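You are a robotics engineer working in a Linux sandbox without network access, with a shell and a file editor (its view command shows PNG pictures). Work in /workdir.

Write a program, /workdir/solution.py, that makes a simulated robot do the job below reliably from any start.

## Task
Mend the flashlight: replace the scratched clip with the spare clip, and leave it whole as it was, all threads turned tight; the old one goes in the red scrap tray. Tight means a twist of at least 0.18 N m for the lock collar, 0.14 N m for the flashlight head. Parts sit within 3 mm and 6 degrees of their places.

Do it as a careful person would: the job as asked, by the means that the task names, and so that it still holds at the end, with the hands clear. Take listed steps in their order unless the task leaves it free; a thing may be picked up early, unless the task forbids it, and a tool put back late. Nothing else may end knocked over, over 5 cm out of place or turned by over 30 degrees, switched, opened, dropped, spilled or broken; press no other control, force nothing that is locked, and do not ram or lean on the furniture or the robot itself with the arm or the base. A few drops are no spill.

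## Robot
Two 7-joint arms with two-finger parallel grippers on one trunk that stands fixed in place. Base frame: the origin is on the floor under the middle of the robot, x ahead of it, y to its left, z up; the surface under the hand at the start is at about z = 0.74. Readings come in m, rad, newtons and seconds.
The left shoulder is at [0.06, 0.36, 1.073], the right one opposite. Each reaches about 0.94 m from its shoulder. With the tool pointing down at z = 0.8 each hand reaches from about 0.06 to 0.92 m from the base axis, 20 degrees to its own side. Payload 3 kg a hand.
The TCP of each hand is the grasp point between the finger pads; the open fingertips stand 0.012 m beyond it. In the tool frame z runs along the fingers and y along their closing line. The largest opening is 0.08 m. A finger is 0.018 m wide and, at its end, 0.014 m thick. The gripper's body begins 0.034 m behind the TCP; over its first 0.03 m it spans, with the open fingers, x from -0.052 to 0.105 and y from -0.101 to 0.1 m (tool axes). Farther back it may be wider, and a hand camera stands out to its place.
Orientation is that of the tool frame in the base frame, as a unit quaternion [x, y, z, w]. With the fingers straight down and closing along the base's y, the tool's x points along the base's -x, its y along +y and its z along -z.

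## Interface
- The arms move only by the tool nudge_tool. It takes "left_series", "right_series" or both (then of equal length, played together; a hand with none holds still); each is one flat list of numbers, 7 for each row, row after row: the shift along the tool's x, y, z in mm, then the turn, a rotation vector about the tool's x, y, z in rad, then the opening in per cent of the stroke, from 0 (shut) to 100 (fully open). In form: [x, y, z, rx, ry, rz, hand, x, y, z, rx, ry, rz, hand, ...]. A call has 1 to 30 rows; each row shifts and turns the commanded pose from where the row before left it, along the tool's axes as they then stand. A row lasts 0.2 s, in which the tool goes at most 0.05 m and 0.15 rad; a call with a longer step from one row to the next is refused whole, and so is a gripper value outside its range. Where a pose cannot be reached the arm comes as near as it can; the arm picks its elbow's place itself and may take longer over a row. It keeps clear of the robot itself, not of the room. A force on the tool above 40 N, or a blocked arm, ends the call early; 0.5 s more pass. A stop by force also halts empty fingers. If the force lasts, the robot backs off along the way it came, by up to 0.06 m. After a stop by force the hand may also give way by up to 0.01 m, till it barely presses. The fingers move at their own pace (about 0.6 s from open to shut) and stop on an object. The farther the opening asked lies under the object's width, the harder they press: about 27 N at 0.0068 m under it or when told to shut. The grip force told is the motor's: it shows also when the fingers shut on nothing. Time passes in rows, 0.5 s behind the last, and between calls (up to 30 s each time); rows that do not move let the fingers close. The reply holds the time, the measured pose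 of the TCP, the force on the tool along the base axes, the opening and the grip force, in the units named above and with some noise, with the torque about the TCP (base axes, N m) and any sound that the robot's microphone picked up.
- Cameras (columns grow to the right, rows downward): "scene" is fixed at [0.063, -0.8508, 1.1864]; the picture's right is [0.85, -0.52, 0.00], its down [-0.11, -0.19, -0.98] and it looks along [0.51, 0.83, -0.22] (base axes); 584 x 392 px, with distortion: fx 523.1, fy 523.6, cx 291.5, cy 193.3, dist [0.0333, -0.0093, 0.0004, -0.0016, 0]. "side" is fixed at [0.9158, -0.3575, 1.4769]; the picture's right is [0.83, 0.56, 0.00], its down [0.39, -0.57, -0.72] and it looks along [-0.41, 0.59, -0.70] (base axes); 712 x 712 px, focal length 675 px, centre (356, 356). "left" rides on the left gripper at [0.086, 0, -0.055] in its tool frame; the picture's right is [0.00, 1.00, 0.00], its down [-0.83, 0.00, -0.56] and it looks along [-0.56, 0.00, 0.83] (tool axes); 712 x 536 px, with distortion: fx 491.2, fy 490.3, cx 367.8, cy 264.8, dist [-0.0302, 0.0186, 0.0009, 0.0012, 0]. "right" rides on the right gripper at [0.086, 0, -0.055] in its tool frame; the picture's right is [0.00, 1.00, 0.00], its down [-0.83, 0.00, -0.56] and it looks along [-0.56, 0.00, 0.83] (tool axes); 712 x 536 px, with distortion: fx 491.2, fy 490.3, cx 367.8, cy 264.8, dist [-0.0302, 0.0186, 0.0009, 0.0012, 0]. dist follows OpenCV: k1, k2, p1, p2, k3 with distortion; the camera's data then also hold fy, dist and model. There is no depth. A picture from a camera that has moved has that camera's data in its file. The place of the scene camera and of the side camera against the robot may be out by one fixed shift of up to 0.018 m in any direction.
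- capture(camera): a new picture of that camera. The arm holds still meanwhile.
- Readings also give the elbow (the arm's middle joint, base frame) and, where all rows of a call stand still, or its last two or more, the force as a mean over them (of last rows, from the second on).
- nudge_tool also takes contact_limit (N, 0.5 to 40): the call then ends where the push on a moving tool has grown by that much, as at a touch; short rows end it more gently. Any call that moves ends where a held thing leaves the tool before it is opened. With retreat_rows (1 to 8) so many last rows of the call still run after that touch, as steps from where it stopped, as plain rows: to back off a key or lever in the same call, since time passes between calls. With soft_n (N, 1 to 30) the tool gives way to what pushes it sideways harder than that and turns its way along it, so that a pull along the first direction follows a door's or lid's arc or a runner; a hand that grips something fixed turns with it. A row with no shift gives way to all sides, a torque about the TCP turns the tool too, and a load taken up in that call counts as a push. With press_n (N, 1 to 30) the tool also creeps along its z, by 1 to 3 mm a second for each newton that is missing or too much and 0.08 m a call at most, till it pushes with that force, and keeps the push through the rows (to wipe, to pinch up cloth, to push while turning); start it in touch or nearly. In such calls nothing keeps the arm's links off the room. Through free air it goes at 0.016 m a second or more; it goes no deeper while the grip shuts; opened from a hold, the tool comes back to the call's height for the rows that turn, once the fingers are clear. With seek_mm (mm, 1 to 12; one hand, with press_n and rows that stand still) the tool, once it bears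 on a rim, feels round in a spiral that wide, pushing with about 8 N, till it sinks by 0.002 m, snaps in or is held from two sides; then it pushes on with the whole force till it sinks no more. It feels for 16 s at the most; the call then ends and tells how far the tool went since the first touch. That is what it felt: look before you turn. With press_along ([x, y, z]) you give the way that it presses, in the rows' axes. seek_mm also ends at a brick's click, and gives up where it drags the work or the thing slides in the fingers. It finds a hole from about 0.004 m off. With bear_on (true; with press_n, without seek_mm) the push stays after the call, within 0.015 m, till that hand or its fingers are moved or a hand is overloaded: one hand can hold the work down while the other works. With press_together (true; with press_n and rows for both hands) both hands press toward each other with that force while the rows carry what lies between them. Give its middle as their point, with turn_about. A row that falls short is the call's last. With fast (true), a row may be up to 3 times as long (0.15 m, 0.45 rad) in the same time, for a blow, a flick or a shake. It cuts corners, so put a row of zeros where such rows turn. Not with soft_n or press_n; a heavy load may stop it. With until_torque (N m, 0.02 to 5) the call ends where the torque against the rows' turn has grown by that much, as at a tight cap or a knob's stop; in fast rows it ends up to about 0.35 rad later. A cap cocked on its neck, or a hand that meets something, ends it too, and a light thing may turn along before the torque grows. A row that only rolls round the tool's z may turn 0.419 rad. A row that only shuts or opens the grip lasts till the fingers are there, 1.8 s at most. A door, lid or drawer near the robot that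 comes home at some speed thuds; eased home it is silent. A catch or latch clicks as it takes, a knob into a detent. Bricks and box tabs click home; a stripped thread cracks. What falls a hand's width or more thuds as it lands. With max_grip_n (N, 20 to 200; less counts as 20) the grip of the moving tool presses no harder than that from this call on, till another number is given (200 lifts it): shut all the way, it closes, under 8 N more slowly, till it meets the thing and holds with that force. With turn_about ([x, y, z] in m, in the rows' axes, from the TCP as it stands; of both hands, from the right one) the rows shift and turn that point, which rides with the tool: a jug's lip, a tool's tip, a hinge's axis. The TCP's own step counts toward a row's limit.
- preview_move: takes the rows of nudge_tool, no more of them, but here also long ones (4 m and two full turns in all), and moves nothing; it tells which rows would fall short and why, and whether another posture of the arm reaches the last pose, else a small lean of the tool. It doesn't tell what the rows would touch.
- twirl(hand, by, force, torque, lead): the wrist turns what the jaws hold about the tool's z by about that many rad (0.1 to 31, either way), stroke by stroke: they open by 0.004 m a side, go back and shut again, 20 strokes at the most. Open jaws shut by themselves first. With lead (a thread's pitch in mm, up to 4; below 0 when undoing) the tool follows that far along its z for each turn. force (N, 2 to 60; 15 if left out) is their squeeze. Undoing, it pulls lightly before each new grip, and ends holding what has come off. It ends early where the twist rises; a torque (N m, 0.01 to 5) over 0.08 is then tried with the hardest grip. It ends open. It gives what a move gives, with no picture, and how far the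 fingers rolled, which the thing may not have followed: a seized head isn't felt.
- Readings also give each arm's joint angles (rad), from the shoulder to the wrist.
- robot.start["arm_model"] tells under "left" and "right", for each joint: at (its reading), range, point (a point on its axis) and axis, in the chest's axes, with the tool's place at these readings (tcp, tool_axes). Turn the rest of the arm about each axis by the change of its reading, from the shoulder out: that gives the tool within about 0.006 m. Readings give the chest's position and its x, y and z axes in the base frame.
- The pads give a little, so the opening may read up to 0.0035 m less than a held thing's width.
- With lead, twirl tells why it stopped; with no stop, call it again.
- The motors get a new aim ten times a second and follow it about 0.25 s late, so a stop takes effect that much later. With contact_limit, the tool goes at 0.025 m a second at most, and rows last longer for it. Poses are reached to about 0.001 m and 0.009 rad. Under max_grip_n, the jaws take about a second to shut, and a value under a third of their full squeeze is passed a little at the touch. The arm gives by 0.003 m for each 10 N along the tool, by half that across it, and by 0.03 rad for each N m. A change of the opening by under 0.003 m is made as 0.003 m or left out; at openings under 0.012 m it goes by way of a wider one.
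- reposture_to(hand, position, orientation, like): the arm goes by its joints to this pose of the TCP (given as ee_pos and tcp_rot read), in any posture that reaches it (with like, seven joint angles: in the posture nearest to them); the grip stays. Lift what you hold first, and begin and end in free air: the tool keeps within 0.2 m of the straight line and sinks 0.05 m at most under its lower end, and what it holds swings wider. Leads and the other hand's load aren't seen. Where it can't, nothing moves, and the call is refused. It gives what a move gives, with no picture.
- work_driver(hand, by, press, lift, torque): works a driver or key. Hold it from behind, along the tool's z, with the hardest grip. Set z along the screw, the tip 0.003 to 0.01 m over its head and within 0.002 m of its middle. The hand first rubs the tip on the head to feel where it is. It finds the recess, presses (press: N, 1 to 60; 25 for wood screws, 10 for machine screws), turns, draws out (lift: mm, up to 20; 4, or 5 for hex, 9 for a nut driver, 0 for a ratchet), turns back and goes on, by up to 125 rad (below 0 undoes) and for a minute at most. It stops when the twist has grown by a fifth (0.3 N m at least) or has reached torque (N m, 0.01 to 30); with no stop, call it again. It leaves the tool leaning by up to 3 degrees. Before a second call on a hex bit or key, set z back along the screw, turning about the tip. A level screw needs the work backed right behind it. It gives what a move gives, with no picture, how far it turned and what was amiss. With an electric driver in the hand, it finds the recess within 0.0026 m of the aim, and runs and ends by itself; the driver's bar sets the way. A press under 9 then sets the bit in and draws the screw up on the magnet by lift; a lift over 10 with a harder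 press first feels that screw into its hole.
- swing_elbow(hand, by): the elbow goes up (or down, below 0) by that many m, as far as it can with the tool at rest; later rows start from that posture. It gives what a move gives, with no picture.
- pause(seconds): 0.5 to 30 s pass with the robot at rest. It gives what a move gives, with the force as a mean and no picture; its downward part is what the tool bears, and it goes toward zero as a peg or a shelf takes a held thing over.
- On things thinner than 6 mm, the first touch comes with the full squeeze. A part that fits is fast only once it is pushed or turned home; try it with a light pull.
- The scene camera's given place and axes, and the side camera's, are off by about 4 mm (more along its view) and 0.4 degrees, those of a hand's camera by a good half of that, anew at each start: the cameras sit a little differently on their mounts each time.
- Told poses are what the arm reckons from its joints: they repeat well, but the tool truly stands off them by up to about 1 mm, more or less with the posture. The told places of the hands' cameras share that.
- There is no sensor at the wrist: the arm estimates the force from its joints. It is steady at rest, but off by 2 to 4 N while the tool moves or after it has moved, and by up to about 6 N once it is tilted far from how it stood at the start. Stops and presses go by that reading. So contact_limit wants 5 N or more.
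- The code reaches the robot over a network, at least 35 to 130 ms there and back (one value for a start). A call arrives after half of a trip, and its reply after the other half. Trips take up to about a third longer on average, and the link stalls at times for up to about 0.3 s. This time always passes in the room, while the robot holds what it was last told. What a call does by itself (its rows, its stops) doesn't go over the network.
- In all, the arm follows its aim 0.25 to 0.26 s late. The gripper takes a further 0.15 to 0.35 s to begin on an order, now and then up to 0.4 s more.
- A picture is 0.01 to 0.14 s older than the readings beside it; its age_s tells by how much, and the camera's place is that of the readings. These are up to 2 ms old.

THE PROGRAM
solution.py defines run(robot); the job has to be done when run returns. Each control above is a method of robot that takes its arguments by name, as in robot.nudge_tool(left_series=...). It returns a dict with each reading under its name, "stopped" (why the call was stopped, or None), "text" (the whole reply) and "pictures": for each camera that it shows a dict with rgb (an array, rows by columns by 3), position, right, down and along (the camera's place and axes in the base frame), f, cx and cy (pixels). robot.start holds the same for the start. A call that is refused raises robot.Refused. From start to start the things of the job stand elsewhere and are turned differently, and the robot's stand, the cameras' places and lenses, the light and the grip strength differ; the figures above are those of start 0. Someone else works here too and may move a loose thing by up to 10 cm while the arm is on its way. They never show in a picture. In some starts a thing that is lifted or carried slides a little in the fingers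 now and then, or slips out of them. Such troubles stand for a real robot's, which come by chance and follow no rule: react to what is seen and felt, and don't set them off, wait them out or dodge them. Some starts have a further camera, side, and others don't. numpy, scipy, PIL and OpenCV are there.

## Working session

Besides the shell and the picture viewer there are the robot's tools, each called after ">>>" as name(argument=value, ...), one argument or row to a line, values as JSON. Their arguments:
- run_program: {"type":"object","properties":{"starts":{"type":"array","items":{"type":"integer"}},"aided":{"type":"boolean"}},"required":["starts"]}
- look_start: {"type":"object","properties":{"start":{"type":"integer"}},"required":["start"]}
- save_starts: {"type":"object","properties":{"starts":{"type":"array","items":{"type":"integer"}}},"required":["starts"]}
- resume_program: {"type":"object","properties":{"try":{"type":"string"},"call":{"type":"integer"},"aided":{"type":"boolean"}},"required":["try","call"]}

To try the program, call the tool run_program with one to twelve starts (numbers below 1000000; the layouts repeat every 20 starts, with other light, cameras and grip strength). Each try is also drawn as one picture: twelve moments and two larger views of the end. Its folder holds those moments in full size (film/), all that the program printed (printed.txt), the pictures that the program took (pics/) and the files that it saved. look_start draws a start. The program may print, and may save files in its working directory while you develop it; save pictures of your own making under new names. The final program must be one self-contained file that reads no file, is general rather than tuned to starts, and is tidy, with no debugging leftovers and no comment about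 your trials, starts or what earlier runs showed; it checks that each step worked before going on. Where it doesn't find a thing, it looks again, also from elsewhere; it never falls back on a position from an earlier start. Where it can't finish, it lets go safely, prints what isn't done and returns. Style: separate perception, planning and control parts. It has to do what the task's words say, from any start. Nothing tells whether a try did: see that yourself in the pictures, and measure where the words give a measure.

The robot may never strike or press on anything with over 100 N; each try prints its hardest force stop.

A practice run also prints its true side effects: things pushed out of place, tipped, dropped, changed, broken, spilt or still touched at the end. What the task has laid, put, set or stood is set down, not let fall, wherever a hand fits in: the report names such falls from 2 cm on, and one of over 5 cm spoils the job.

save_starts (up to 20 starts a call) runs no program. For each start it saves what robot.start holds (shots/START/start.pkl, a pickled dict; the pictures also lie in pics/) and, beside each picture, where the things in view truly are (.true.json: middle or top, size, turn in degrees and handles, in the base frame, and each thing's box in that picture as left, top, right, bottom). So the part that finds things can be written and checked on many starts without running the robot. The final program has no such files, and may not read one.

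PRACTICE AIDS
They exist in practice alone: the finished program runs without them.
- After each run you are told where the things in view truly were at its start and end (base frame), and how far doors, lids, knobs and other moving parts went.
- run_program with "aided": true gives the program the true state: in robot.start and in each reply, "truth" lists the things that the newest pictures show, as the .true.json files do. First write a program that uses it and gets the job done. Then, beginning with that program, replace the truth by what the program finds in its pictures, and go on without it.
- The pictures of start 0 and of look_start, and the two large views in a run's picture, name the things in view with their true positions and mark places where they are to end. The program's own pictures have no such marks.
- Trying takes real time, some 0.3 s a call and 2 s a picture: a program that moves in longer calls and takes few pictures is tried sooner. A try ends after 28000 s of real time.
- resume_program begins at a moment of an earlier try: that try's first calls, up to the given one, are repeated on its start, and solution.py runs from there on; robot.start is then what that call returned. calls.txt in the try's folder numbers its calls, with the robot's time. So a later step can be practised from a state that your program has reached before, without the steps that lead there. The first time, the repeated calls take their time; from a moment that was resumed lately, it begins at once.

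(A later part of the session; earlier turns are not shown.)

>>> run_program(
  starts=[2,6,7,8,9,10,11,12,13,14,15,17],
  aided=true,
)

```text
start 2: the program ran to its end; ended at 478 s after 291 calls; force stops 0; side effects: none; picture: runs/021_start2/film.png
truly, at the start (base frame, m): flashlight barrel middle [0.755, 0.17, 0.809], turned -90.0 degrees; spare clip middle [0.803, 0.076, 0.79], turned -104.0 degrees; grip ring middle [0.755, 0.17, 0.853], turned -90.0 degrees; lanyard ring middle [0.755, 0.165, 0.86], turned -90.0 degrees; lamp module middle [0.755, 0.17, 0.879], turned -90.0 degrees; lock collar middle [0.755, 0.17, 0.871], turned -90.0 degrees; flashlight head middle [0.755, 0.17, 0.887], turned -90.0 degrees; scratched clip middle [0.753, 0.17, 0.819], turned -90.0 degrees; red scrap tray top [0.66, 0.02, 0.744], turned -90.0 degrees; scrap tray middle [0.66, 0.02, 0.752], turned -90.0 degrees
truly, at the end (base frame, m): flashlight barrel middle [0.755, 0.17, 0.809], turned -91.0 degrees; spare clip middle [0.753, 0.17, 0.819], turned -90.0 degrees; grip ring middle [0.755, 0.17, 0.853], turned -88.0 degrees; lanyard ring middle [0.755, 0.165, 0.86], turned -89.0 degrees; lamp module middle [0.755, 0.17, 0.879], turned 27.0 degrees; lock collar middle [0.755, 0.17, 0.871], turned 29.0 degrees; flashlight head middle [0.755, 0.17, 0.887], turned 29.0 degrees; scratched clip middle [0.667, 0.022, 0.748], turned 91.0 degrees; red scrap tray top [0.66, 0.02, 0.744], turned -90.0 degrees; clip peg middle [0.805, 0.075, 0.781], turned -104.0 degrees; scrap tray middle [0.66, 0.02, 0.752], turned -90.0 degrees
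The flashlight is mended.

start 6: the program ran to its end; ended at 513 s after 302 calls; force stops 0; side effects: none; picture: runs/021_start6/film.png
truly, at the start (base frame, m): flashlight barrel middle [0.605, 0.02, 0.809], turned -90.0 degrees; spare clip middle [0.548, -0.113, 0.79], turned -67.0 degrees; grip ring middle [0.605, 0.02, 0.853], turned -90.0 degrees; lanyard ring middle [0.605, 0.015, 0.86], turned -90.0 degrees; lamp module middle [0.605, 0.02, 0.879], turned -90.0 degrees; lock collar middle [0.605, 0.02, 0.871], turned -90.0 degrees; flashlight head middle [0.605, 0.02, 0.887], turned -90.0 degrees; scratched clip middle [0.603, 0.02, 0.819], turned -90.0 degrees; red scrap tray top [0.691, -0.005, 0.744], turned 100.0 degrees; clip peg middle [0.55, -0.112, 0.781], turned -67.0 degrees; scrap tray middle [0.691, -0.005, 0.752], turned 100.0 degrees
truly, at the end (base frame, m): flashlight barrel middle [0.605, 0.02, 0.809], turned -91.0 degrees; spare clip middle [0.604, 0.02, 0.819], turned -89.0 degrees; grip ring middle [0.605, 0.02, 0.853], turned -92.0 degrees; lanyard ring middle [0.605, 0.016, 0.86], turned -91.0 degrees; lamp module middle [0.605, 0.02, 0.879], turned 123.0 degrees; lock collar middle [0.605, 0.02, 0.871], turned 126.0 degrees; flashlight head middle [0.605, 0.02, 0.887], turned 126.0 degrees; scratched clip middle [0.68, 0.003, 0.746], turned -110.0 degrees; red scrap tray top [0.691, -0.005, 0.744], turned 100.0 degrees; clip peg middle [0.55, -0.112, 0.781], turned -67.0 degrees; scrap tray middle [0.691, -0.005, 0.752], turned 100.0 degrees; short ruler middle [0.707, -0.535, 0.826], turned -90.0 degrees; leaflet middle [0.862, -0.027, 0.873], turned -89.0 degrees
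The flashlight is mended.

start 7: the program ran to its end; ended at 472 s after 288 calls; force stops 0; side effects: none; picture: runs/021_start7/film.png
truly, at the start (base frame, m): flashlight barrel middle [0.755, 0.12, 0.809], turned -90.0 degrees; spare clip middle [0.798, -0.049, 0.79], turned -82.0 degrees; grip ring middle [0.755, 0.12, 0.853], turned -90.0 degrees; lanyard ring middle [0.755, 0.115, 0.86], turned -90.0 degrees; lamp module middle [0.755, 0.12, 0.879], turned -90.0 degrees; lock collar middle [0.755, 0.12, 0.871], turned -90.0 degrees; flashlight head middle [0.755, 0.12, 0.887], turned -90.0 degrees; scratched clip middle [0.753, 0.12, 0.819], turned -90.0 degrees; red scrap tray top [0.66, -0.03, 0.744], turned -90.0 degrees; scrap tray middle [0.66, -0.03, 0.752], turned -90.0 degrees; clip peg middle [0.8, -0.049, 0.781], turned -82.0 degrees
truly, at the end (base frame, m): flashlight barrel middle [0.755, 0.12, 0.809], turned -91.0 degrees; spare clip middle [0.754, 0.119, 0.819], turned -88.0 degrees; grip ring middle [0.755, 0.12, 0.853], turned -80.0 degrees; lanyard ring middle [0.756, 0.114, 0.86], turned -88.0 degrees; lamp module middle [0.755, 0.12, 0.879], turned 34.0 degrees; lock collar middle [0.755, 0.12, 0.871], turned 34.0 degrees; flashlight head middle [0.755, 0.12, 0.887], turned 34.0 degrees; scratched clip middle [0.667, -0.029, 0.746], turned 90.0 degrees; red scrap tray top [0.66, -0.03, 0.744], turned -90.0 degrees; scrap tray middle [0.66, -0.03, 0.752], turned -90.0 degrees; clip peg middle [0.8, -0.049, 0.781], turned -82.0 degrees
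Trying again: the grip ring slipped out.
Trying again: the spare clip is no longer where it was.
Trying again: the spare clip is no longer where it was.
The flashlight is mended.

start 8: the program ran to its end; ended at 533 s after 328 calls; force stops 1, the hardest at 40 N; side effects: none; picture: runs/021_start8/film.png
truly, at the start (base frame, m): flashlight barrel middle [0.755, 0.02, 0.809], turned -90.0 degrees; spare clip middle [0.796, -0.178, 0.79], turned -120.0 degrees; grip ring middle [0.755, 0.02, 0.853], turned -90.0 degrees; lanyard ring middle [0.755, 0.015, 0.86], turned -90.0 degrees; lamp module middle [0.755, 0.02, 0.879], turned -90.0 degrees; lock collar middle [0.755, 0.02, 0.871], turned -90.0 degrees; flashlight head middle [0.755, 0.02, 0.887], turned -90.0 degrees; scratched clip middle [0.753, 0.02, 0.819], turned -90.0 degrees; red scrap tray top [0.66, -0.13, 0.744], turned -90.0 degrees; scrap tray middle [0.66, -0.13, 0.752], turned -90.0 degrees; clip peg middle [0.798, -0.179, 0.781], turned -120.0 degrees
truly, at the end (base frame, m): flashlight barrel middle [0.755, 0.02, 0.809], turned -91.0 degrees; spare clip middle [0.754, 0.02, 0.819], turned -89.0 degrees; grip ring middle [0.755, 0.02, 0.853], turned -89.0 degrees; lanyard ring middle [0.755, 0.016, 0.86], turned -90.0 degrees; lamp module middle [0.755, 0.02, 0.879], turned 34.0 degrees; lock collar middle [0.755, 0.02, 0.871], turned 35.0 degrees; flashlight head middle [0.755, 0.02, 0.887], turned 35.0 degrees; scratched clip middle [0.668, -0.129, 0.748], turned 91.0 degrees; red scrap tray top [0.661, -0.13, 0.744], turned -90.0 degrees; scrap tray middle [0.661, -0.13, 0.752], turned -90.0 degrees; clip peg middle [0.798, -0.179, 0.781], turned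 -120.0 degrees
The flashlight is mended.

start 9: the program ran to its end; ended at 447 s after 266 calls; force stops 0; side effects: none; picture: runs/021_start9/film.png
truly, at the start (base frame, m): flashlight barrel middle [0.755, 0.17, 0.809], turned -90.0 degrees; spare clip middle [0.836, 0.057, 0.79], turned -127.0 degrees; grip ring middle [0.755, 0.17, 0.853], turned -90.0 degrees; lanyard ring middle [0.755, 0.165, 0.86], turned -90.0 degrees; lamp module middle [0.755, 0.17, 0.879], turned -90.0 degrees; lock collar middle [0.755, 0.17, 0.871], turned -90.0 degrees; flashlight head middle [0.755, 0.17, 0.887], turned -90.0 degrees; scratched clip middle [0.753, 0.17, 0.819], turned -90.0 degrees; red scrap tray top [0.66, 0.02, 0.744], turned -90.0 degrees
truly, at the end (base frame, m): flashlight barrel middle [0.755, 0.17, 0.809], turned -91.0 degrees; spare clip middle [0.753, 0.169, 0.819], turned -89.0 degrees; grip ring middle [0.754, 0.169, 0.853], turned -91.0 degrees; lanyard ring middle [0.755, 0.164, 0.86], turned -89.0 degrees; lamp module middle [0.755, 0.169, 0.879], turned 13.0 degrees; lock collar middle [0.755, 0.17, 0.871], turned 15.0 degrees; flashlight head middle [0.755, 0.17, 0.887], turned 15.0 degrees; scratched clip middle [0.668, 0.019, 0.748], turned 90.0 degrees; red scrap tray top [0.661, 0.02, 0.744], turned -90.0 degrees; scrap tray middle [0.661, 0.02, 0.752], turned -90.0 degrees; clip peg middle [0.838, 0.056, 0.781], turned -127.0 degrees
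The flashlight is mended.

start 10: the program ran to its end; ended at 233 s after 115 calls; force stops 1, the hardest at 52 N; side effects: none; picture: runs/021_start10/film.png
truly, at the start (base frame, m): flashlight barrel middle [0.755, 0.07, 0.809], turned -90.0 degrees; spare clip middle [0.81, -0.082, 0.79], turned -103.0 degrees; grip ring middle [0.755, 0.07, 0.853], turned -90.0 degrees; lanyard ring middle [0.755, 0.065, 0.86], turned -90.0 degrees; lamp module middle [0.755, 0.07, 0.879], turned -90.0 degrees; lock collar middle [0.755, 0.07, 0.871], turned -90.0 degrees; flashlight head middle [0.755, 0.07, 0.887], turned -90.0 degrees; scratched clip middle [0.753, 0.07, 0.819], turned -90.0 degrees; red scrap tray top [0.66, -0.08, 0.744], turned -90.0 degrees; short ruler middle [0.857, -0.485, 0.826], turned -90.0 degrees; scrap tray middle [0.66, -0.08, 0.752], turned -90.0 degrees; plinth middle [0.88, -0.325, 0.754], turned -97.0 degrees; clip peg middle [0.812, -0.082, 0.781], turned -103.0 degrees; plinth middle [0.865, -0.395, 0.754], turned -86.0 degrees
truly, at the end (base frame, m): flashlight barrel middle [0.643, 0.14, 0.803], turned -168.0 degrees; spare clip middle [0.81, -0.082, 0.79], turned -103.0 degrees; grip ring middle [0.643, 0.141, 0.847], turned -168.0 degrees; lanyard ring middle [0.638, 0.14, 0.854], turned -168.0 degrees; lamp module middle [0.755, 0.179, 0.756], turned -30.0 degrees; lock collar middle [0.755, 0.179, 0.748], turned -30.0 degrees; flashlight head middle [0.755, 0.179, 0.765], turned -30.0 degrees; scratched clip middle [0.643, 0.142, 0.813], turned -168.0 degrees; red scrap tray top [0.66, -0.08, 0.744], turned -90.0 degrees; clip peg middle [0.812, -0.082, 0.781], turned -103.0 degrees; leaflet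 middle [0.988, -0.004, 0.873], turned -84.0 degrees; scrap tray middle [0.66, -0.08, 0.752], turned -90.0 degrees
Trying again: the left arm was stopped: stopped in row 18 (left hand): the force on the tool passed its limit at 52 N (the readings are from after the stop); the commanded pose is now the measured one.
Trying again: something is not to be seen on the bench.
Trying again: the flashlight does not look as it should.
Trying again: the flashlight does not look as it should.
Trying again: the flashlight does not look as it should.
Trying again: the flashlight does not look as it should.
Trying again: the flashlight does not look as it should.
Trying again: the flashlight does not look as it should.
Stopped: the grip ring could not be put on the bench. Not done: take off the grip ring; lay the scratched clip in the tray; fit the spare clip; put back the grip ring; put back the lanyard ring; put back the top; screw the top tight; look the work over.

start 11: the program ran to its end; ended at 461 s after 277 calls; force stops 0; side effects: none; picture: runs/021_start11/film.png
truly, at the start (base frame, m): flashlight barrel middle [0.705, 0.12, 0.809], turned -90.0 degrees; spare clip middle [0.787, -0.03, 0.79], turned -89.0 degrees; grip ring middle [0.705, 0.12, 0.853], turned -90.0 degrees; lanyard ring middle [0.705, 0.115, 0.86], turned -90.0 degrees; lamp module middle [0.705, 0.12, 0.879], turned -90.0 degrees; lock collar middle [0.705, 0.12, 0.871], turned -90.0 degrees; flashlight head middle [0.705, 0.12, 0.887], turned -90.0 degrees; scratched clip middle [0.703, 0.12, 0.819], turned -90.0 degrees; red scrap tray top [0.598, 0.119, 0.744], turned -151.0 degrees; scrap tray middle [0.598, 0.119, 0.752], turned -151.0 degrees; clip peg middle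 [0.789, -0.03, 0.781], turned -89.0 degrees
truly, at the end (base frame, m): flashlight barrel middle [0.705, 0.12, 0.809], turned -91.0 degrees; spare clip middle [0.703, 0.12, 0.819], turned -90.0 degrees; grip ring middle [0.705, 0.121, 0.853], turned -90.0 degrees; lanyard ring middle [0.705, 0.115, 0.86], turned -91.0 degrees; lamp module middle [0.705, 0.119, 0.879], turned 19.0 degrees; lock collar middle [0.705, 0.12, 0.871], turned 19.0 degrees; flashlight head middle [0.705, 0.12, 0.887], turned 19.0 degrees; scratched clip middle [0.618, 0.122, 0.76], turned -17.0 degrees; red scrap tray top [0.599, 0.119, 0.744], turned -151.0 degrees; scrap tray middle [0.599, 0.119, 0.752], turned -151.0 degrees; clip peg middle [0.789, -0.03, 0.781], turned -89.0 degrees; leaflet middle [0.939, 0.097, 0.873], turned -91.0 degrees
The flashlight is mended.

start 12: the program ran to its end; ended at 495 s after 303 calls; force stops 0; side effects: none; picture: runs/021_start12/film.png
truly, at the start (base frame, m): flashlight barrel middle [0.655, 0.02, 0.809], turned -90.0 degrees; spare clip middle [0.72, -0.044, 0.79], turned -99.0 degrees; grip ring middle [0.655, 0.02, 0.853], turned -90.0 degrees; lanyard ring middle [0.655, 0.015, 0.86], turned -90.0 degrees; lamp module middle [0.655, 0.02, 0.879], turned -90.0 degrees; lock collar middle [0.655, 0.02, 0.871], turned -90.0 degrees; flashlight head middle [0.655, 0.02, 0.887], turned -90.0 degrees; scratched clip middle [0.653, 0.02, 0.819], turned -90.0 degrees; red scrap tray top [0.611, -0.13, 0.744], turned -8.0 degrees; scrap tray middle [0.611, -0.13, 0.752], turned -8.0 degrees
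truly, at the end (base frame, m): flashlight barrel middle [0.655, 0.02, 0.809], turned -91.0 degrees; spare clip middle [0.654, 0.02, 0.819], turned -90.0 degrees; grip ring middle [0.655, 0.02, 0.853], turned -88.0 degrees; lanyard ring middle [0.655, 0.016, 0.86], turned -91.0 degrees; lamp module middle [0.655, 0.02, 0.879], turned 38.0 degrees; lock collar middle [0.655, 0.02, 0.871], turned 38.0 degrees; flashlight head middle [0.655, 0.02, 0.887], turned 38.0 degrees; scratched clip middle [0.627, -0.111, 0.76], turned -90.0 degrees; red scrap tray top [0.611, -0.13, 0.744], turned -8.0 degrees; clip peg middle [0.722, -0.044, 0.781], turned -99.0 degrees; scrap tray middle [0.611, -0.13, 0.752], turned -8.0 degrees
The flashlight is mended.

start 13: the program ran to its end; ended at 525 s after 305 calls; force stops 0; side effects: none; picture: runs/021_start13/film.png
truly, at the start (base frame, m): flashlight barrel middle [0.755, 0.02, 0.809], turned -90.0 degrees; spare clip middle [0.861, -0.119, 0.79], turned -127.0 degrees; grip ring middle [0.755, 0.02, 0.853], turned -90.0 degrees; lanyard ring middle [0.755, 0.015, 0.86], turned -90.0 degrees; lamp module middle [0.755, 0.02, 0.879], turned -90.0 degrees; lock collar middle [0.755, 0.02, 0.871], turned -90.0 degrees; flashlight head middle [0.755, 0.02, 0.887], turned -90.0 degrees; scratched clip middle [0.753, 0.02, 0.819], turned -90.0 degrees; red scrap tray top [0.716, -0.144, 0.744], turned -99.0 degrees; scrap tray middle [0.716, -0.144, 0.752], turned -99.0 degrees
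truly, at the end (base frame, m): flashlight barrel middle [0.755, 0.02, 0.809], turned -91.0 degrees; spare clip middle [0.754, 0.019, 0.819], turned -91.0 degrees; grip ring middle [0.754, 0.019, 0.853], turned -91.0 degrees; lanyard ring middle [0.755, 0.014, 0.86], turned -88.0 degrees; lamp module middle [0.755, 0.02, 0.879], turned 45.0 degrees; lock collar middle [0.755, 0.02, 0.871], turned 45.0 degrees; flashlight head middle [0.755, 0.02, 0.887], turned 45.0 degrees; scratched clip middle [0.723, -0.143, 0.746], turned 87.0 degrees; red scrap tray top [0.716, -0.144, 0.744], turned -99.0 degrees; scrap tray middle [0.716, -0.144, 0.752], turned -99.0 degrees; clip peg middle [0.862, -0.121, 0.781], turned -127.0 degrees
Trying again: the right arm fell short of its aim.
Trying again: the right arm fell short of its aim.
Trying again: the right arm fell short of its aim.
The flashlight is mended.

start 14: the program ran to its end; ended at 439 s after 250 calls; force stops 0; side effects: none; picture: runs/021_start14/film.png
truly, at the start (base frame, m): flashlight barrel middle [0.755, 0.07, 0.809], turned -90.0 degrees; spare clip middle [0.707, -0.156, 0.79], turned -96.0 degrees; grip ring middle [0.755, 0.07, 0.853], turned -90.0 degrees; lanyard ring middle [0.755, 0.065, 0.86], turned -90.0 degrees; lamp module middle [0.755, 0.07, 0.879], turned -90.0 degrees; lock collar middle [0.755, 0.07, 0.871], turned -90.0 degrees; flashlight head middle [0.755, 0.07, 0.887], turned -90.0 degrees; scratched clip middle [0.753, 0.07, 0.819], turned -90.0 degrees; red scrap tray top [0.681, -0.028, 0.744], turned -126.0 degrees; clip peg middle [0.709, -0.156, 0.781], turned -96.0 degrees
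truly, at the end (base frame, m): flashlight barrel middle [0.755, 0.07, 0.809], turned -91.0 degrees; spare clip middle [0.754, 0.07, 0.819], turned -90.0 degrees; grip ring middle [0.755, 0.07, 0.853], turned -89.0 degrees; lanyard ring middle [0.755, 0.065, 0.86], turned -90.0 degrees; lamp module middle [0.756, 0.07, 0.879], turned 30.0 degrees; lock collar middle [0.755, 0.07, 0.871], turned 30.0 degrees; flashlight head middle [0.755, 0.07, 0.887], turned 30.0 degrees; scratched clip middle [0.685, -0.012, 0.746], turned 160.0 degrees; red scrap tray top [0.682, -0.027, 0.744], turned -126.0 degrees; scrap tray middle [0.682, -0.027, 0.752], turned -126.0 degrees; clip peg middle [0.709, -0.156, 0.781], turned -96.0 degrees; leaflet middle [0.989, 0.037, 0.873], turned -89.0 degrees
Trying again: the spare clip is no longer where it was.
The flashlight is mended.

start 15: the program ran to its end; ended at 499 s after 290 calls; force stops 0; side effects: none; picture: runs/021_start15/film.png
truly, at the start (base frame, m): flashlight barrel middle [0.755, 0.07, 0.809], turned -90.0 degrees; spare clip middle [0.794, -0.058, 0.79], turned -51.0 degrees; grip ring middle [0.755, 0.07, 0.853], turned -90.0 degrees; lanyard ring middle [0.755, 0.065, 0.86], turned -90.0 degrees; lamp module middle [0.755, 0.07, 0.879], turned -90.0 degrees; lock collar middle [0.755, 0.07, 0.871], turned -90.0 degrees; flashlight head middle [0.755, 0.07, 0.887], turned -90.0 degrees; scratched clip middle [0.753, 0.07, 0.819], turned -90.0 degrees; red scrap tray top [0.686, -0.044, 0.744], turned -92.0 degrees; scrap tray middle [0.686, -0.044, 0.752], turned -92.0 degrees; clip peg middle [0.795, -0.057, 0.781], turned -51.0 degrees
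truly, at the end (base frame, m): flashlight barrel middle [0.755, 0.07, 0.809], turned -91.0 degrees; spare clip middle [0.754, 0.07, 0.819], turned -89.0 degrees; grip ring middle [0.755, 0.069, 0.853], turned -90.0 degrees; lanyard ring middle [0.755, 0.065, 0.86], turned -91.0 degrees; lamp module middle [0.755, 0.069, 0.879], turned 31.0 degrees; lock collar middle [0.755, 0.07, 0.871], turned 32.0 degrees; flashlight head middle [0.755, 0.07, 0.887], turned 32.0 degrees; scratched clip middle [0.694, -0.03, 0.746], turned 103.0 degrees; red scrap tray top [0.687, -0.044, 0.744], turned -92.0 degrees; scrap tray middle [0.687, -0.044, 0.752], turned -92.0 degrees; clip peg middle [0.795, -0.057, 0.781], turned -51.0 degrees
The flashlight is mended.

start 17: the program ran to its end; ended at 477 s after 267 calls; force stops 0; side effects: none; picture: runs/021_start17/film.png
truly, at the start (base frame, m): flashlight barrel middle [0.705, -0.03, 0.809], turned -90.0 degrees; spare clip middle [0.77, -0.19, 0.79], turned -108.0 degrees; grip ring middle [0.705, -0.03, 0.853], turned -90.0 degrees; lanyard ring middle [0.705, -0.035, 0.86], turned -90.0 degrees; lamp module middle [0.705, -0.03, 0.879], turned -90.0 degrees; lock collar middle [0.705, -0.03, 0.871], turned -90.0 degrees; flashlight head middle [0.705, -0.03, 0.887], turned -90.0 degrees; scratched clip middle [0.703, -0.03, 0.819], turned -90.0 degrees; red scrap tray top [0.791, 0.016, 0.744], turned 105.0 degrees; clip peg middle [0.772, -0.19, 0.781], turned -108.0 degrees
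truly, at the end (base frame, m): flashlight barrel middle [0.705, -0.03, 0.809], turned -90.0 degrees; spare clip middle [0.704, -0.031, 0.819], turned -90.0 degrees; grip ring middle [0.705, -0.031, 0.853], turned -88.0 degrees; lanyard ring middle [0.705, -0.036, 0.86], turned -90.0 degrees; lamp module middle [0.704, -0.031, 0.879], turned -102.0 degrees; lock collar middle [0.705, -0.03, 0.871], turned -104.0 degrees; flashlight head middle [0.705, -0.03, 0.887], turned -104.0 degrees; scratched clip middle [0.795, 0.029, 0.746], turned 105.0 degrees; red scrap tray top [0.791, 0.016, 0.744], turned 105.0 degrees; clip peg middle [0.772, -0.19, 0.781], turned -108.0 degrees; scrap tray middle [0.791, 0.016, 0.752], turned 105.0 degrees
The flashlight is mended.
```

```bash
cd /workdir
grep -n -B22 -A6 "52 N" runs/021_start10/log.txt | cut -c1-200 | head -60
```

```text
59-      look v009 #49 check_load<put_on_bench flashlight head [0.755, 0.181, 0.825] y-29.0 t0
60-      measure_grasp top sup 1.00 change mm [-0.   0.1 -0.4] deg [ 0.1  0.1 -0. ] -> [754.2 179.6 800.3] y-99.7 t0.1
61-#50 t100 l travel<put_on_bench [754.3 178.6 813.2] y-100.3 l0.0 gap38.7 G30 Fz -1.9 Tz 0.05  
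62-#51 t103 l lower<land<put_on_bench [754.9 178.5 773.4] y-100.3 l0.0 gap38.7 G30 Fz -1.4 Tz -0.11 STOP the force on the tool changed by as much as was asked; the c 
63-#52 t104 l set_fingers<land<put_on_bench [754.8 178.6 773.3] y-100.3 l0.0 gap52.7 G0 Fz -1.3 Tz -0.13  
64-#53 t106 l lift<land<put_on_bench [754.4 179.2 818.6] y-100.3 l0.0 gap52.7 G0 Fz -2.5 Tz -0.05  
65-#54 t110 l travel<survey<take [655.5 43.9 1114.9] y0.0 l14.3 gap52.7 G0 Fz -3.1 Tz -0.12  
66-      look v010 #55 survey<take 
67-      find_part ('top', '[755.5 179.2 740.0] y-100.3 t0.0')
68-      measure_leg (True, '[811.3 -83.5 816.0] y-12.3 t0.0')
69-      find_part ('spare clip', '[811.3 -83.5 816.0] y-12.3 t0.0')
70-      find_tray [659.0 -80.6 740.0] y89.6 t0.0
71-      plan_pick ('lanyard ring', 'left', '[0.0 0.0 13.5] y62.0 l0.0')
72-#56 t115 l travel<look_down_on<inspect<take [754.1 69.2 925.6] y62.4 l0.3 gap52.7 G0 Fz -0.8 Tz 0.0  
73-      look v011 #57 look_down_on<inspect<take 
74-      measure_axis (True, array([754.5,  69.2]))
75-      measure_seated ('lanyard ring', '[754.6 69.0 856.4] y0.7 t0.0')
76-#58 t117 l travel<close_on<take [754.5 69.0 915.1] y62.4 l0.3 gap46.7 G0 Fz -1.2 Tz -0.08  
77-#59 t119 l lower<close_on<take [754.7 68.8 873.6] y62.4 l0.3 gap46.7 G0 Fz 0.0 Tz -0.01  
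78-#60 t120 l close_on<take [754.7 68.9 869.4] y62.9 l0.3 gap46.7 G0 Fz -2.1 Tz -0.14  
79-#61 t126 l set_fingers<close_on<take [754.8 68.8 869.8] y62.8 l0.1 gap35.0 G30 Fz 0.2 Tz -0.21  
80-#62 t128 l lift<take [754.5 69.1 896.2] y62.9 l0.3 gap35.0 G30 Fz -3.6 Tz -0.08  
81:#63 t132 l travel<put_on_bench [643.2 136.4 863.2] y-17.9 l1.6 gap40.8 G4 Fz 2.8 Tz -0.15 STOP the force on the tool passed its limit at 52 N (the readings ['stops so far: 1, the hardest at 52 N']
82:PRINT Trying again: the left arm was stopped: stopped in row 18 (left hand): the force on the tool passed its limit at 52 N (the readings are from after the stop); the commanded pose is now the mea
83:#64 t133 l set_fingers<back_off [642.5 136.1 862.7] y-17.9 l1.7 gap56.0 G0 Fz 2.3 Tz -0.13  ['stops so far: 1, the hardest at 52 N']
84:#65 t135 l lift<back_off [642.7 137.0 922.6] y-17.9 l1.6 gap56.0 G0 Fz -1.5 Tz -0.07  ['stops so far: 1, the hardest at 52 N']
85:#66 t138 l travel<survey<search [656.9 43.8 1115.5] y0.0 l14.4 gap56.0 G0 Fz -0.9 Tz -0.16  ['stops so far: 1, the hardest at 52 N']
86-      look v012 #67 survey<search 
87-      find_part ('top', '[755.7 179.1 740.0] y-100.3 t0.0')
88-      find_part ('lanyard ring', False)
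89-      measure_leg (True, '[811.4 -83.7 816.0] y-12.3 t0.0')
90-      find_part ('spare clip', '[811.4 -83.7 816.0] y-12.3 t0.0')
91-      find_tray [659.1 -80.8 740.0] y89.6 t0.0
92:#68 t141 l travel<survey<search [597.0 -62.5 1114.9] y0.0 l14.4 gap56.0 G0 Fz -1.8 Tz -0.08  ['stops so far: 1, the hardest at 52 N']
93-      look v013 #69 survey<search 
94-      find_part ('top', '[755.8 179.2 740.0] y-100.3 t0.0')
95-      find_part ('lanyard ring', False)
96-      measure_leg (True, '[811.6 -83.7 816.0] y-14.0 t0.0')
97-      find_part ('spare clip', '[811.6 -83.7 816.0] y-14.0 t0.0')
98-      find_tray [659.0 -81.0 740.0] y89.6 t0.0
99:#70 t144 l travel<survey<search [685.2 189.5 1114.7] y0.0 l14.4 gap56.0 G0 Fz -0.9 Tz -0.09  ['stops so far: 1, the hardest at 52 N']
100-      look v014 #71 survey<search 
101-      find_part ('top', '[755.3 178.9 740.0] y-100.3 t0.0')
102-      find_part ('lanyard ring', False)
103-      measure_leg (False, '[810.7 -83.0 816.0] y-20.1 t0.0')
104-      find_part ('spare clip', '[810.7 -83.0 816.0] y-20.1 t0.0')
105-      find_tray [658.7 -82.7 740.0] y89.9 t0.0
106:#72 t147 l travel<survey<search [554.6 39.3 1115.2] y0.0 l14.4 gap56.0 G0 Fz -0.4 Tz -0.06  ['stops so far: 1, the hardest at 52 N']
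107-      look v015 #73 survey<search 
108-      find_part ('top', False)
109-      find_part ('lanyard ring', False)
110-      find_part ('spare clip', False)
111-      find_tray [659.4 -81.1 740.0] y90.0 t0.0
112:#74 t151 l travel<survey<search [673.9 -39.7 1115.1] y59.8 l14.2 gap56.0 G0 Fz -1.9 Tz -0.18  ['stops so far: 1, the hardest at 52 N']
113-      look v016 #75 survey<search 
114-      find_part ('top', '[755.7 179.6 740.0] y-100.3 t0.0')
115-      find_part ('lanyard ring', False)
116-      measure_leg (True, '[811.3 -83.3 816.0] y-13.9 t0.0')
117-      find_part ('spare clip', '[811.3 -83.3 816.0] y-13.9 t0.0')
118-      find_tray [659.2 -80.7 740.0] y89.9 t0.0
```

View /workdir/runs/021_start10/film.png

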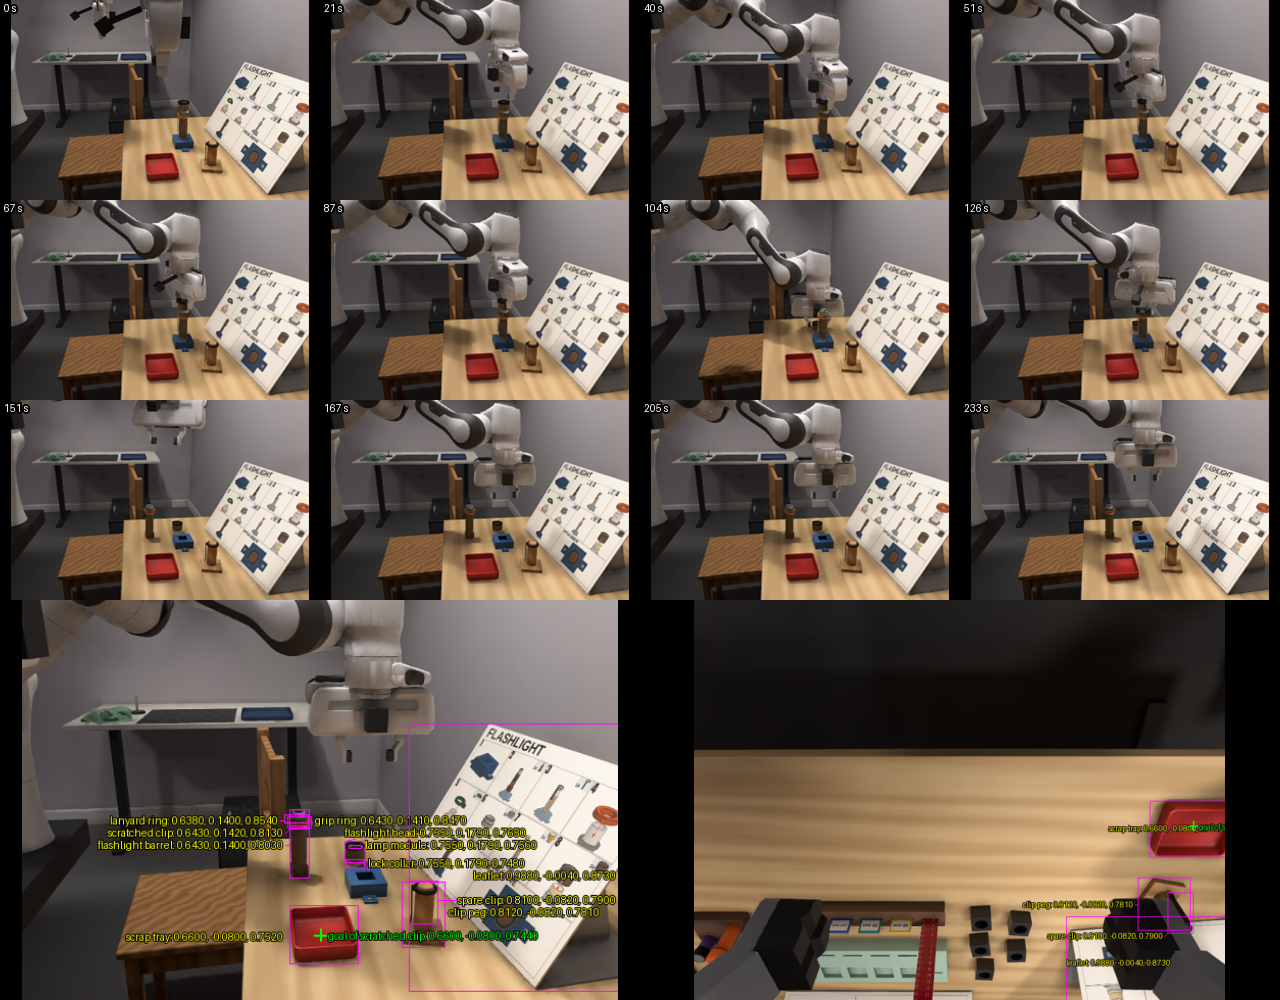

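```bash
cd /workdir; for r in runs/019_start1 runs/020* runs/021*; do echo $r $(grep -A14 "plan_pick ('lanyard" $r/log.txt | head -15 | grep -E "plan_pick|measure_seated|set_fingers<close|lift<take|measure_grasp" | sed -E "s/ +/ /g; s/#[0-9]+ t[0-9]+ //; s/set_fingers<close_on<take//; s/plan_pick|measure_seated|measure_grasp|lanyard ring|lift<take//g; s/[0-9]{3}\.[0-9] -?[0-9]+\.[0-9] //g; s/Fz.*//" | cut -c1-70); done
```

```text
runs/019_start1 ('', 'left', '[0.0 0.0 13.5] y62.0 l0.0') ('', '[857.3] y1.5 t0.0') l [870.1] y63.8 l0.2 gap33.0 l [897.4] y63.8 l0.2 gap33.0 sup 0.98 change mm [-0.1 0.1 0.6] deg [ 0.1 -0.1 -0.4] -> [799.2] y
runs/020_start0 ('', 'left', '[0.0 0.0 13.5] y62.0 l0.0') ('', '[856.5] y1.5 t0.0') l [869.6] y63.5 l0.2 gap33.4 G27 l [896.8] y63.5 l0.2 gap33.4 G27 sup 0.98 change mm [ 0.1 -0. -0.5] deg [0. 0.2 0.2] -> [800.5] y-80
runs/020_start2 ('', 'left', '[0.0 0.0 13.5] y62.0 l0.0') ('', '[857.8] y0.7 t0.0') l [871.8] y62.9 l0.1 gap33.3 G30 l [898.2] y62.9 l0.1 gap33.3 G30 sup 0.95 change mm [-0.1 -0. 0.7] deg [ 0. 0.6 -0.5] -> [799.2] y-7
runs/020_start3 ('', 'left', '[0.0 0.0 13.5] y62.0 l0.0') ('', '[856.9] y0.9 t0.0') l [870.9] y63.0 l0.3 gap33.2 G32 l [897.7] y63.0 l0.3 gap33.2 G33 sup 0.98 change mm [ 0.1 0. -0. ] deg [ 0. 0.5 -0.3] -> [800.2] y-7
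runs/020_start4 ('', 'right', '[0.0 0.0 13.5] y90.0 l0.0') ('', '[856.8] y1.1 t0.0') r [870.1] y91.5 l0.2 gap32.3 G39 r [897.5] y91.5 l0.2 gap32.3 G40 sup 0.88 change mm [-0.1 0.1 -0.3] deg [ 0. -0.7 0.1] -> [800.3] y0
runs/020_start5 ('', 'left', '[0.0 0.0 13.5] y-90.0 l0.0') ('', '[857.3] y0.6 t0.0') l [871.1] y-89.5 l0.2 gap32.4 G33 l [897.4] y-89.5 l0.2 gap32.4 G33 sup 0.97 change mm [-0.7 -0.1 0. ] deg [ 0.1 0.6 -0. ] -> [800.8] y
runs/020_start6 ('', 'left', '[0.0 0.0 13.5] y-90.0 l0.0') ('', '[856.1] y0.4 t0.0') l [869.8] y-89.6 l0.4 gap32.3 G32 l [897.6] y-89.6 l0.4 gap32.3 G32 sup 0.87 change mm [ 0.1 -0. -0.5] deg [ 0. -0.4 0.2] -> [800.1] y9
runs/021_start10 ('', 'left', '[0.0 0.0 13.5] y62.0 l0.0') ('', '[856.4] y0.7 t0.0') l [869.8] y62.8 l0.1 gap35.0 G30 l [896.2] y62.9 l0.3 gap35.0 G30
runs/021_start11 ('', 'left', '[0.0 0.0 13.5] y62.0 l0.0') ('', '[856.8] y1.1 t0.0') l [870.7] y62.9 l0.4 gap33.2 G36 l [897.9] y62.9 l0.4 gap33.2 G36 sup 0.98 change mm [ 0. -0. 0.1] deg [ 0.1 0.4 -0.5] -> [800.1] y-9
runs/021_start12 ('', 'left', '[0.0 0.0 13.5] y-90.0 l0.0') ('', '[856.7] y0.4 t0.0') l [870.1] y-89.4 l0.5 gap32.4 G41 l [897.4] y-89.4 l0.5 gap32.4 G41 sup 0.98 change mm [-0.1 0.1 -0.2] deg [ 0.1 0.2 -0.6] -> [799.7] y
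runs/021_start13 ('', 'left', '[0.0 0.0 13.5] y-90.0 l0.0') ('', '[857.4] y0.3 t0.0') l [870.4] y-90.0 l0.2 gap32.4 G37 l [897.1] y-90.0 l0.2 gap32.4 G38 sup 0.98 change mm [0.3 0. 3.9] deg [0.1 3.6 0.5] -> [796.4] y79.3
runs/021_start14 ('', 'left', '[0.0 0.0 13.5] y62.0 l0.0') ('', '[857.4] y1.5 t0.0') l [871.0] y63.6 l0.5 gap33.3 G32 l [897.5] y63.6 l0.5 gap33.3 G32 sup 0.94 change mm [-0.1 -0. 0.2] deg [-0.1 0.1 -0.5] -> [799.9] y-
runs/021_start15 ('', 'left', '[0.0 0.0 13.5] y62.0 l0.0') ('', '[856.4] y1.5 t0.0') l [870.4] y63.5 l0.1 gap33.1 G33 l [897.8] y63.5 l0.1 gap33.1 G33 sup 0.96 change mm [ 0.1 0.1 -0.2] deg [-0. -0.2 -0.2] -> [800.6] y
runs/021_start17 ('', 'right', '[0.0 0.0 13.5] y90.0 l0.0') ('', '[856.8] y1.3 t0.0') r [870.1] y91.1 l0.2 gap32.2 G42 r [897.9] y91.1 l0.2 gap32.2 G40 sup 0.98 change mm [0.1 0. 0.3] deg [-0.1 0.4 0. ] -> [800.3] y120.
runs/021_start2 ('', 'left', '[0.0 0.0 13.5] y62.0 l0.0') ('', '[856.6] y1.3 t0.0') l [870.4] y63.3 l0.5 gap33.3 G30 l [897.9] y63.3 l0.4 gap33.3 G30 sup 0.97 change mm [-0. -0.1 -0.4] deg [-0.1 0.4 0. ] -> [800.0] y-
runs/021_start6 ('', 'left', '[0.0 0.0 13.5] y-90.0 l0.0') ('', '[857.3] y0.3 t0.0') l [870.6] y-89.6 l0.3 gap32.3 G32 l [897.3] y-89.6 l0.2 gap32.3 G32 sup 0.87 change mm [-0.2 -0. -0.2] deg [ 0. 0.2 -0. ] -> [800.8] y9
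runs/021_start7 ('', 'left', '[0.0 0.0 13.5] y62.0 l0.0') ('', '[856.9] y0.7 t0.0') l [870.3] y62.8 l0.2 gap33.4 G30 l [897.1] y62.8 l0.2 gap33.4 G30 sup 0.93 change mm [0.1 0. 0.2] deg [ 0. 0.1 -0.1] -> [800.3] y-99.
runs/021_start8 ('', 'left', '[0.0 0.0 13.5] y-90.0 l0.0') ('', '[857.0] y0.6 t0.0') l [870.8] y-89.4 l0.3 gap32.5 G33 l [897.4] y-89.4 l0.3 gap32.5 G32 sup 0.99 change mm [-0.2 -0. -0.1] deg [ 0. 0.7 -0.1] -> [800.0] y7
runs/021_start9 ('', 'left', '[0.0 0.0 13.5] y62.0 l0.0') ('', '[857.5] y0.1 t0.0') l [871.7] y61.8 l0.2 gap32.9 G43 l [898.3] y61.8 l0.2 gap32.9 G43 sup 0.97 change mm [-0. 0. 0.5] deg [-0. 0.6 -0.6] -> [799.2] y-79.
```

```bash
cd /workdir; grep -n -B14 -A42 "grip ring slipped" runs/021_start7/log.txt | cut -c1-190
```

```text
96-#72 t142 l travel<look_down_on<inspect<take [754.4 120.5 926.6] y0.1 l0.3 gap47.3 G0 Fz 1.5 Tz -0.09  
97-      look v014 #73 look_down_on<inspect<take 
98-      measure_axis (True, array([754.8, 119.3]))
99-      measure_seated ('grip ring', '[754.9 119.2 849.0] y-0.0 t0.0')
100-#74 t145 l travel<close_on<take [755.5 119.3 907.6] y0.1 l0.3 gap56.3 G0 Fz 1.6 Tz -0.12  
101-#75 t147 l lower<close_on<take [755.2 119.3 865.4] y0.1 l0.2 gap56.3 G0 Fz 2.9 Tz 0.03  
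102-#76 t148 l close_on<take [754.8 118.6 862.6] y0.1 l0.3 gap56.3 G0 Fz 2.5 Tz -0.01  
103-#77 t150 l set_fingers<close_on<take [754.7 118.6 862.6] y0.1 l0.3 gap42.1 G30 Fz 2.6 Tz -0.02  
104-#78 t152 l lift<take [754.9 118.6 897.6] y0.1 l0.3 gap42.1 G30 Fz -1.4 Tz -0.14  
105-#79 t155 l travel<put_on_bench [600.3 161.8 813.1] y0.1 l0.3 gap42.1 G30 Fz 1.9 Tz -0.15  
106-      look v015 #80 check_load<put_on_bench grip ring [0.6, 0.162, 0.804] y-90.0 t0
107-      measure_grasp grip ring sup 0.99 change mm [-0.3  0.1  0.2] deg [-0.   0.3 -0.2] -> [600.8 161.9 799.3] y0.1 t0.2
108-#81 t157 l travel<put_on_bench [599.2 160.7 793.9] y-0.3 l0.4 gap42.1 G30 Fz 0.8 Tz -0.09  
109-#82 t158 l lower<land<put_on_bench [599.4 160.7 781.8] y-0.3 l0.4 gap32.1 G0 Fz 1.9 Tz -0.13 STOP the held thing left the tool; the commanded pose is now the  
110:PRINT Trying again: the grip ring slipped out.
111-#83 t160 l set_fingers<back_off [599.4 160.6 781.9] y-0.3 l0.4 gap56.2 G0 Fz 2.1 Tz -0.13  
112-#84 t162 l lift<back_off [598.8 160.3 841.6] y-0.3 l0.4 gap56.2 G0 Fz -0.5 Tz -0.12  
113-#85 t165 l travel<survey<search [665.5 90.1 1115.6] y0.2 l14.4 gap56.2 G0 Fz -0.2 Tz -0.06  
114-      look v016 #86 survey<search 
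115-      find_part ('top', '[811.0 213.7 740.0] y-140.0 t0.0')
116-      find_part ('lanyard ring', '[678.1 198.0 740.0] y-101.9 t0.0')
117-      find_part ('grip ring', '[599.2 162.2 740.0] y0.1 t0.0')
118-      measure_leg (True, '[799.8 -49.8 816.0] y-0.0 t0.0')
119-      find_part ('spare clip', '[799.8 -49.8 816.0] y-0.0 t0.0')
120-      find_tray [660.1 -30.5 740.0] y89.7 t0.0
121-#87 t167 l travel<survey<take [664.8 88.8 1114.5] y-0.3 l14.2 gap56.2 G0 Fz 2.4 Tz 0.0  
122-      look v017 #88 survey<take 
123-      find_part ('top', '[810.9 213.6 740.0] y-140.0 t0.0')
124-      find_part ('lanyard ring', '[678.0 197.9 740.0] y-102.5 t0.0')
125-      find_part ('grip ring', '[599.1 162.3 740.0] y0.1 t0.0')
126-      measure_leg (True, '[799.6 -49.8 816.0] y-0.9 t0.0')
127-      find_part ('spare clip', '[799.6 -49.8 816.0] y-0.9 t0.0')
128-      find_tray [660.0 -30.4 740.0] y89.6 t0.0
129-      plan_pick ('scratched clip', 'left', '[0.0 0.0 7.1] y0.0 l20.0')
130-#89 t174 l travel<look_down_on<inspect<take [754.0 119.4 926.7] y0.2 l0.0 gap56.2 G0 Fz 1.9 Tz -0.04  
131-      look v018 #90 look_down_on<inspect<take 
132-      measure_axis (True, array([755. , 119.4]))
133-#91 t176 l travel<close_on<take [755.6 119.3 896.9] y-0.2 l20.1 gap48.2 G0 Fz 2.4 Tz -0.01  
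134-#92 t179 l lower<close_on<take [755.2 119.7 854.9] y-0.2 l20.0 gap48.2 G0 Fz 3.5 Tz 0.07  
135-#93 t180 l close_on<take [754.6 118.8 852.4] y-0.2 l20.0 gap48.2 G0 Fz 3.2 Tz 0.02  
136-#94 t182 l set_fingers<close_on<take [754.6 118.9 852.5] y-0.2 l20.0 gap34.1 G30 Fz 3.3 Tz 0.02  
137-#95 t184 l lift<take [755.0 118.9 891.0] y-0.1 l19.7 gap34.1 G30 Fz 0.8 Tz -0.03  
138-#96 t190 l travel<put_in_tray [650.7 -11.5 947.4] y-156.9 l19.0 gap34.1 G30 Fz 2.4 Tz -0.19  
139-#97 t193 l travel<put_in_tray [636.5 -30.6 867.3] y179.4 l24.7 gap34.1 G30 Fz 0.6 Tz 0.01  
140-      look v019 #98 check_load<put_in_tray scratched clip [0.66, -0.03, 0.845] y90.0 t45
141-      measure_grasp scratched clip sup 0.83 change mm [ 0.5 -0.  -0.4] deg [-0.  -0.8  0. ] -> [641.8 -30.6 862.3] y179.5 t44.0
142-      find_tray [660.6 -30.4 740.0] y89.7 t0.0
143-#99 t196 l travel<put_in_tray [635.2 -30.2 826.2] y179.6 l25.3 gap34.1 G30 Fz 2.3 Tz -0.04  
144-#100 t198 l lower<land<put_in_tray [635.5 -29.6 772.7] y180.0 l25.4 gap34.1 G29 Fz 3.3 Tz 0.07  
145-#101 t199 l set_fingers<land<put_in_tray [635.5 -29.6 772.7] y-179.9 l25.4 gap48.0 G0 Fz 3.5 Tz 0.07  
146-#102 t201 l lift<land<put_in_tray [635.9 -29.7 817.9] y180.0 l25.4 gap48.0 G0 Fz 1.2 Tz -0.13  
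147-#103 t207 l travel<survey<take [665.1 89.1 1114.5] y-0.3 l14.5 gap48.0 G0 Fz -0.9 Tz -0.03  
148-      look v020 #104 survey<take 
149-      find_part ('top', '[810.8 213.8 740.0] y-140.0 t0.0')
150-      find_part ('lanyard ring', '[677.9 198.0 740.0] y-102.0 t0.0')
151-      find_part ('grip ring', '[598.9 162.4 740.0] y0.1 t0.0')
152-      measure_leg (True, '[799.6 -49.8 816.0] y-0.3 t0.0')
```

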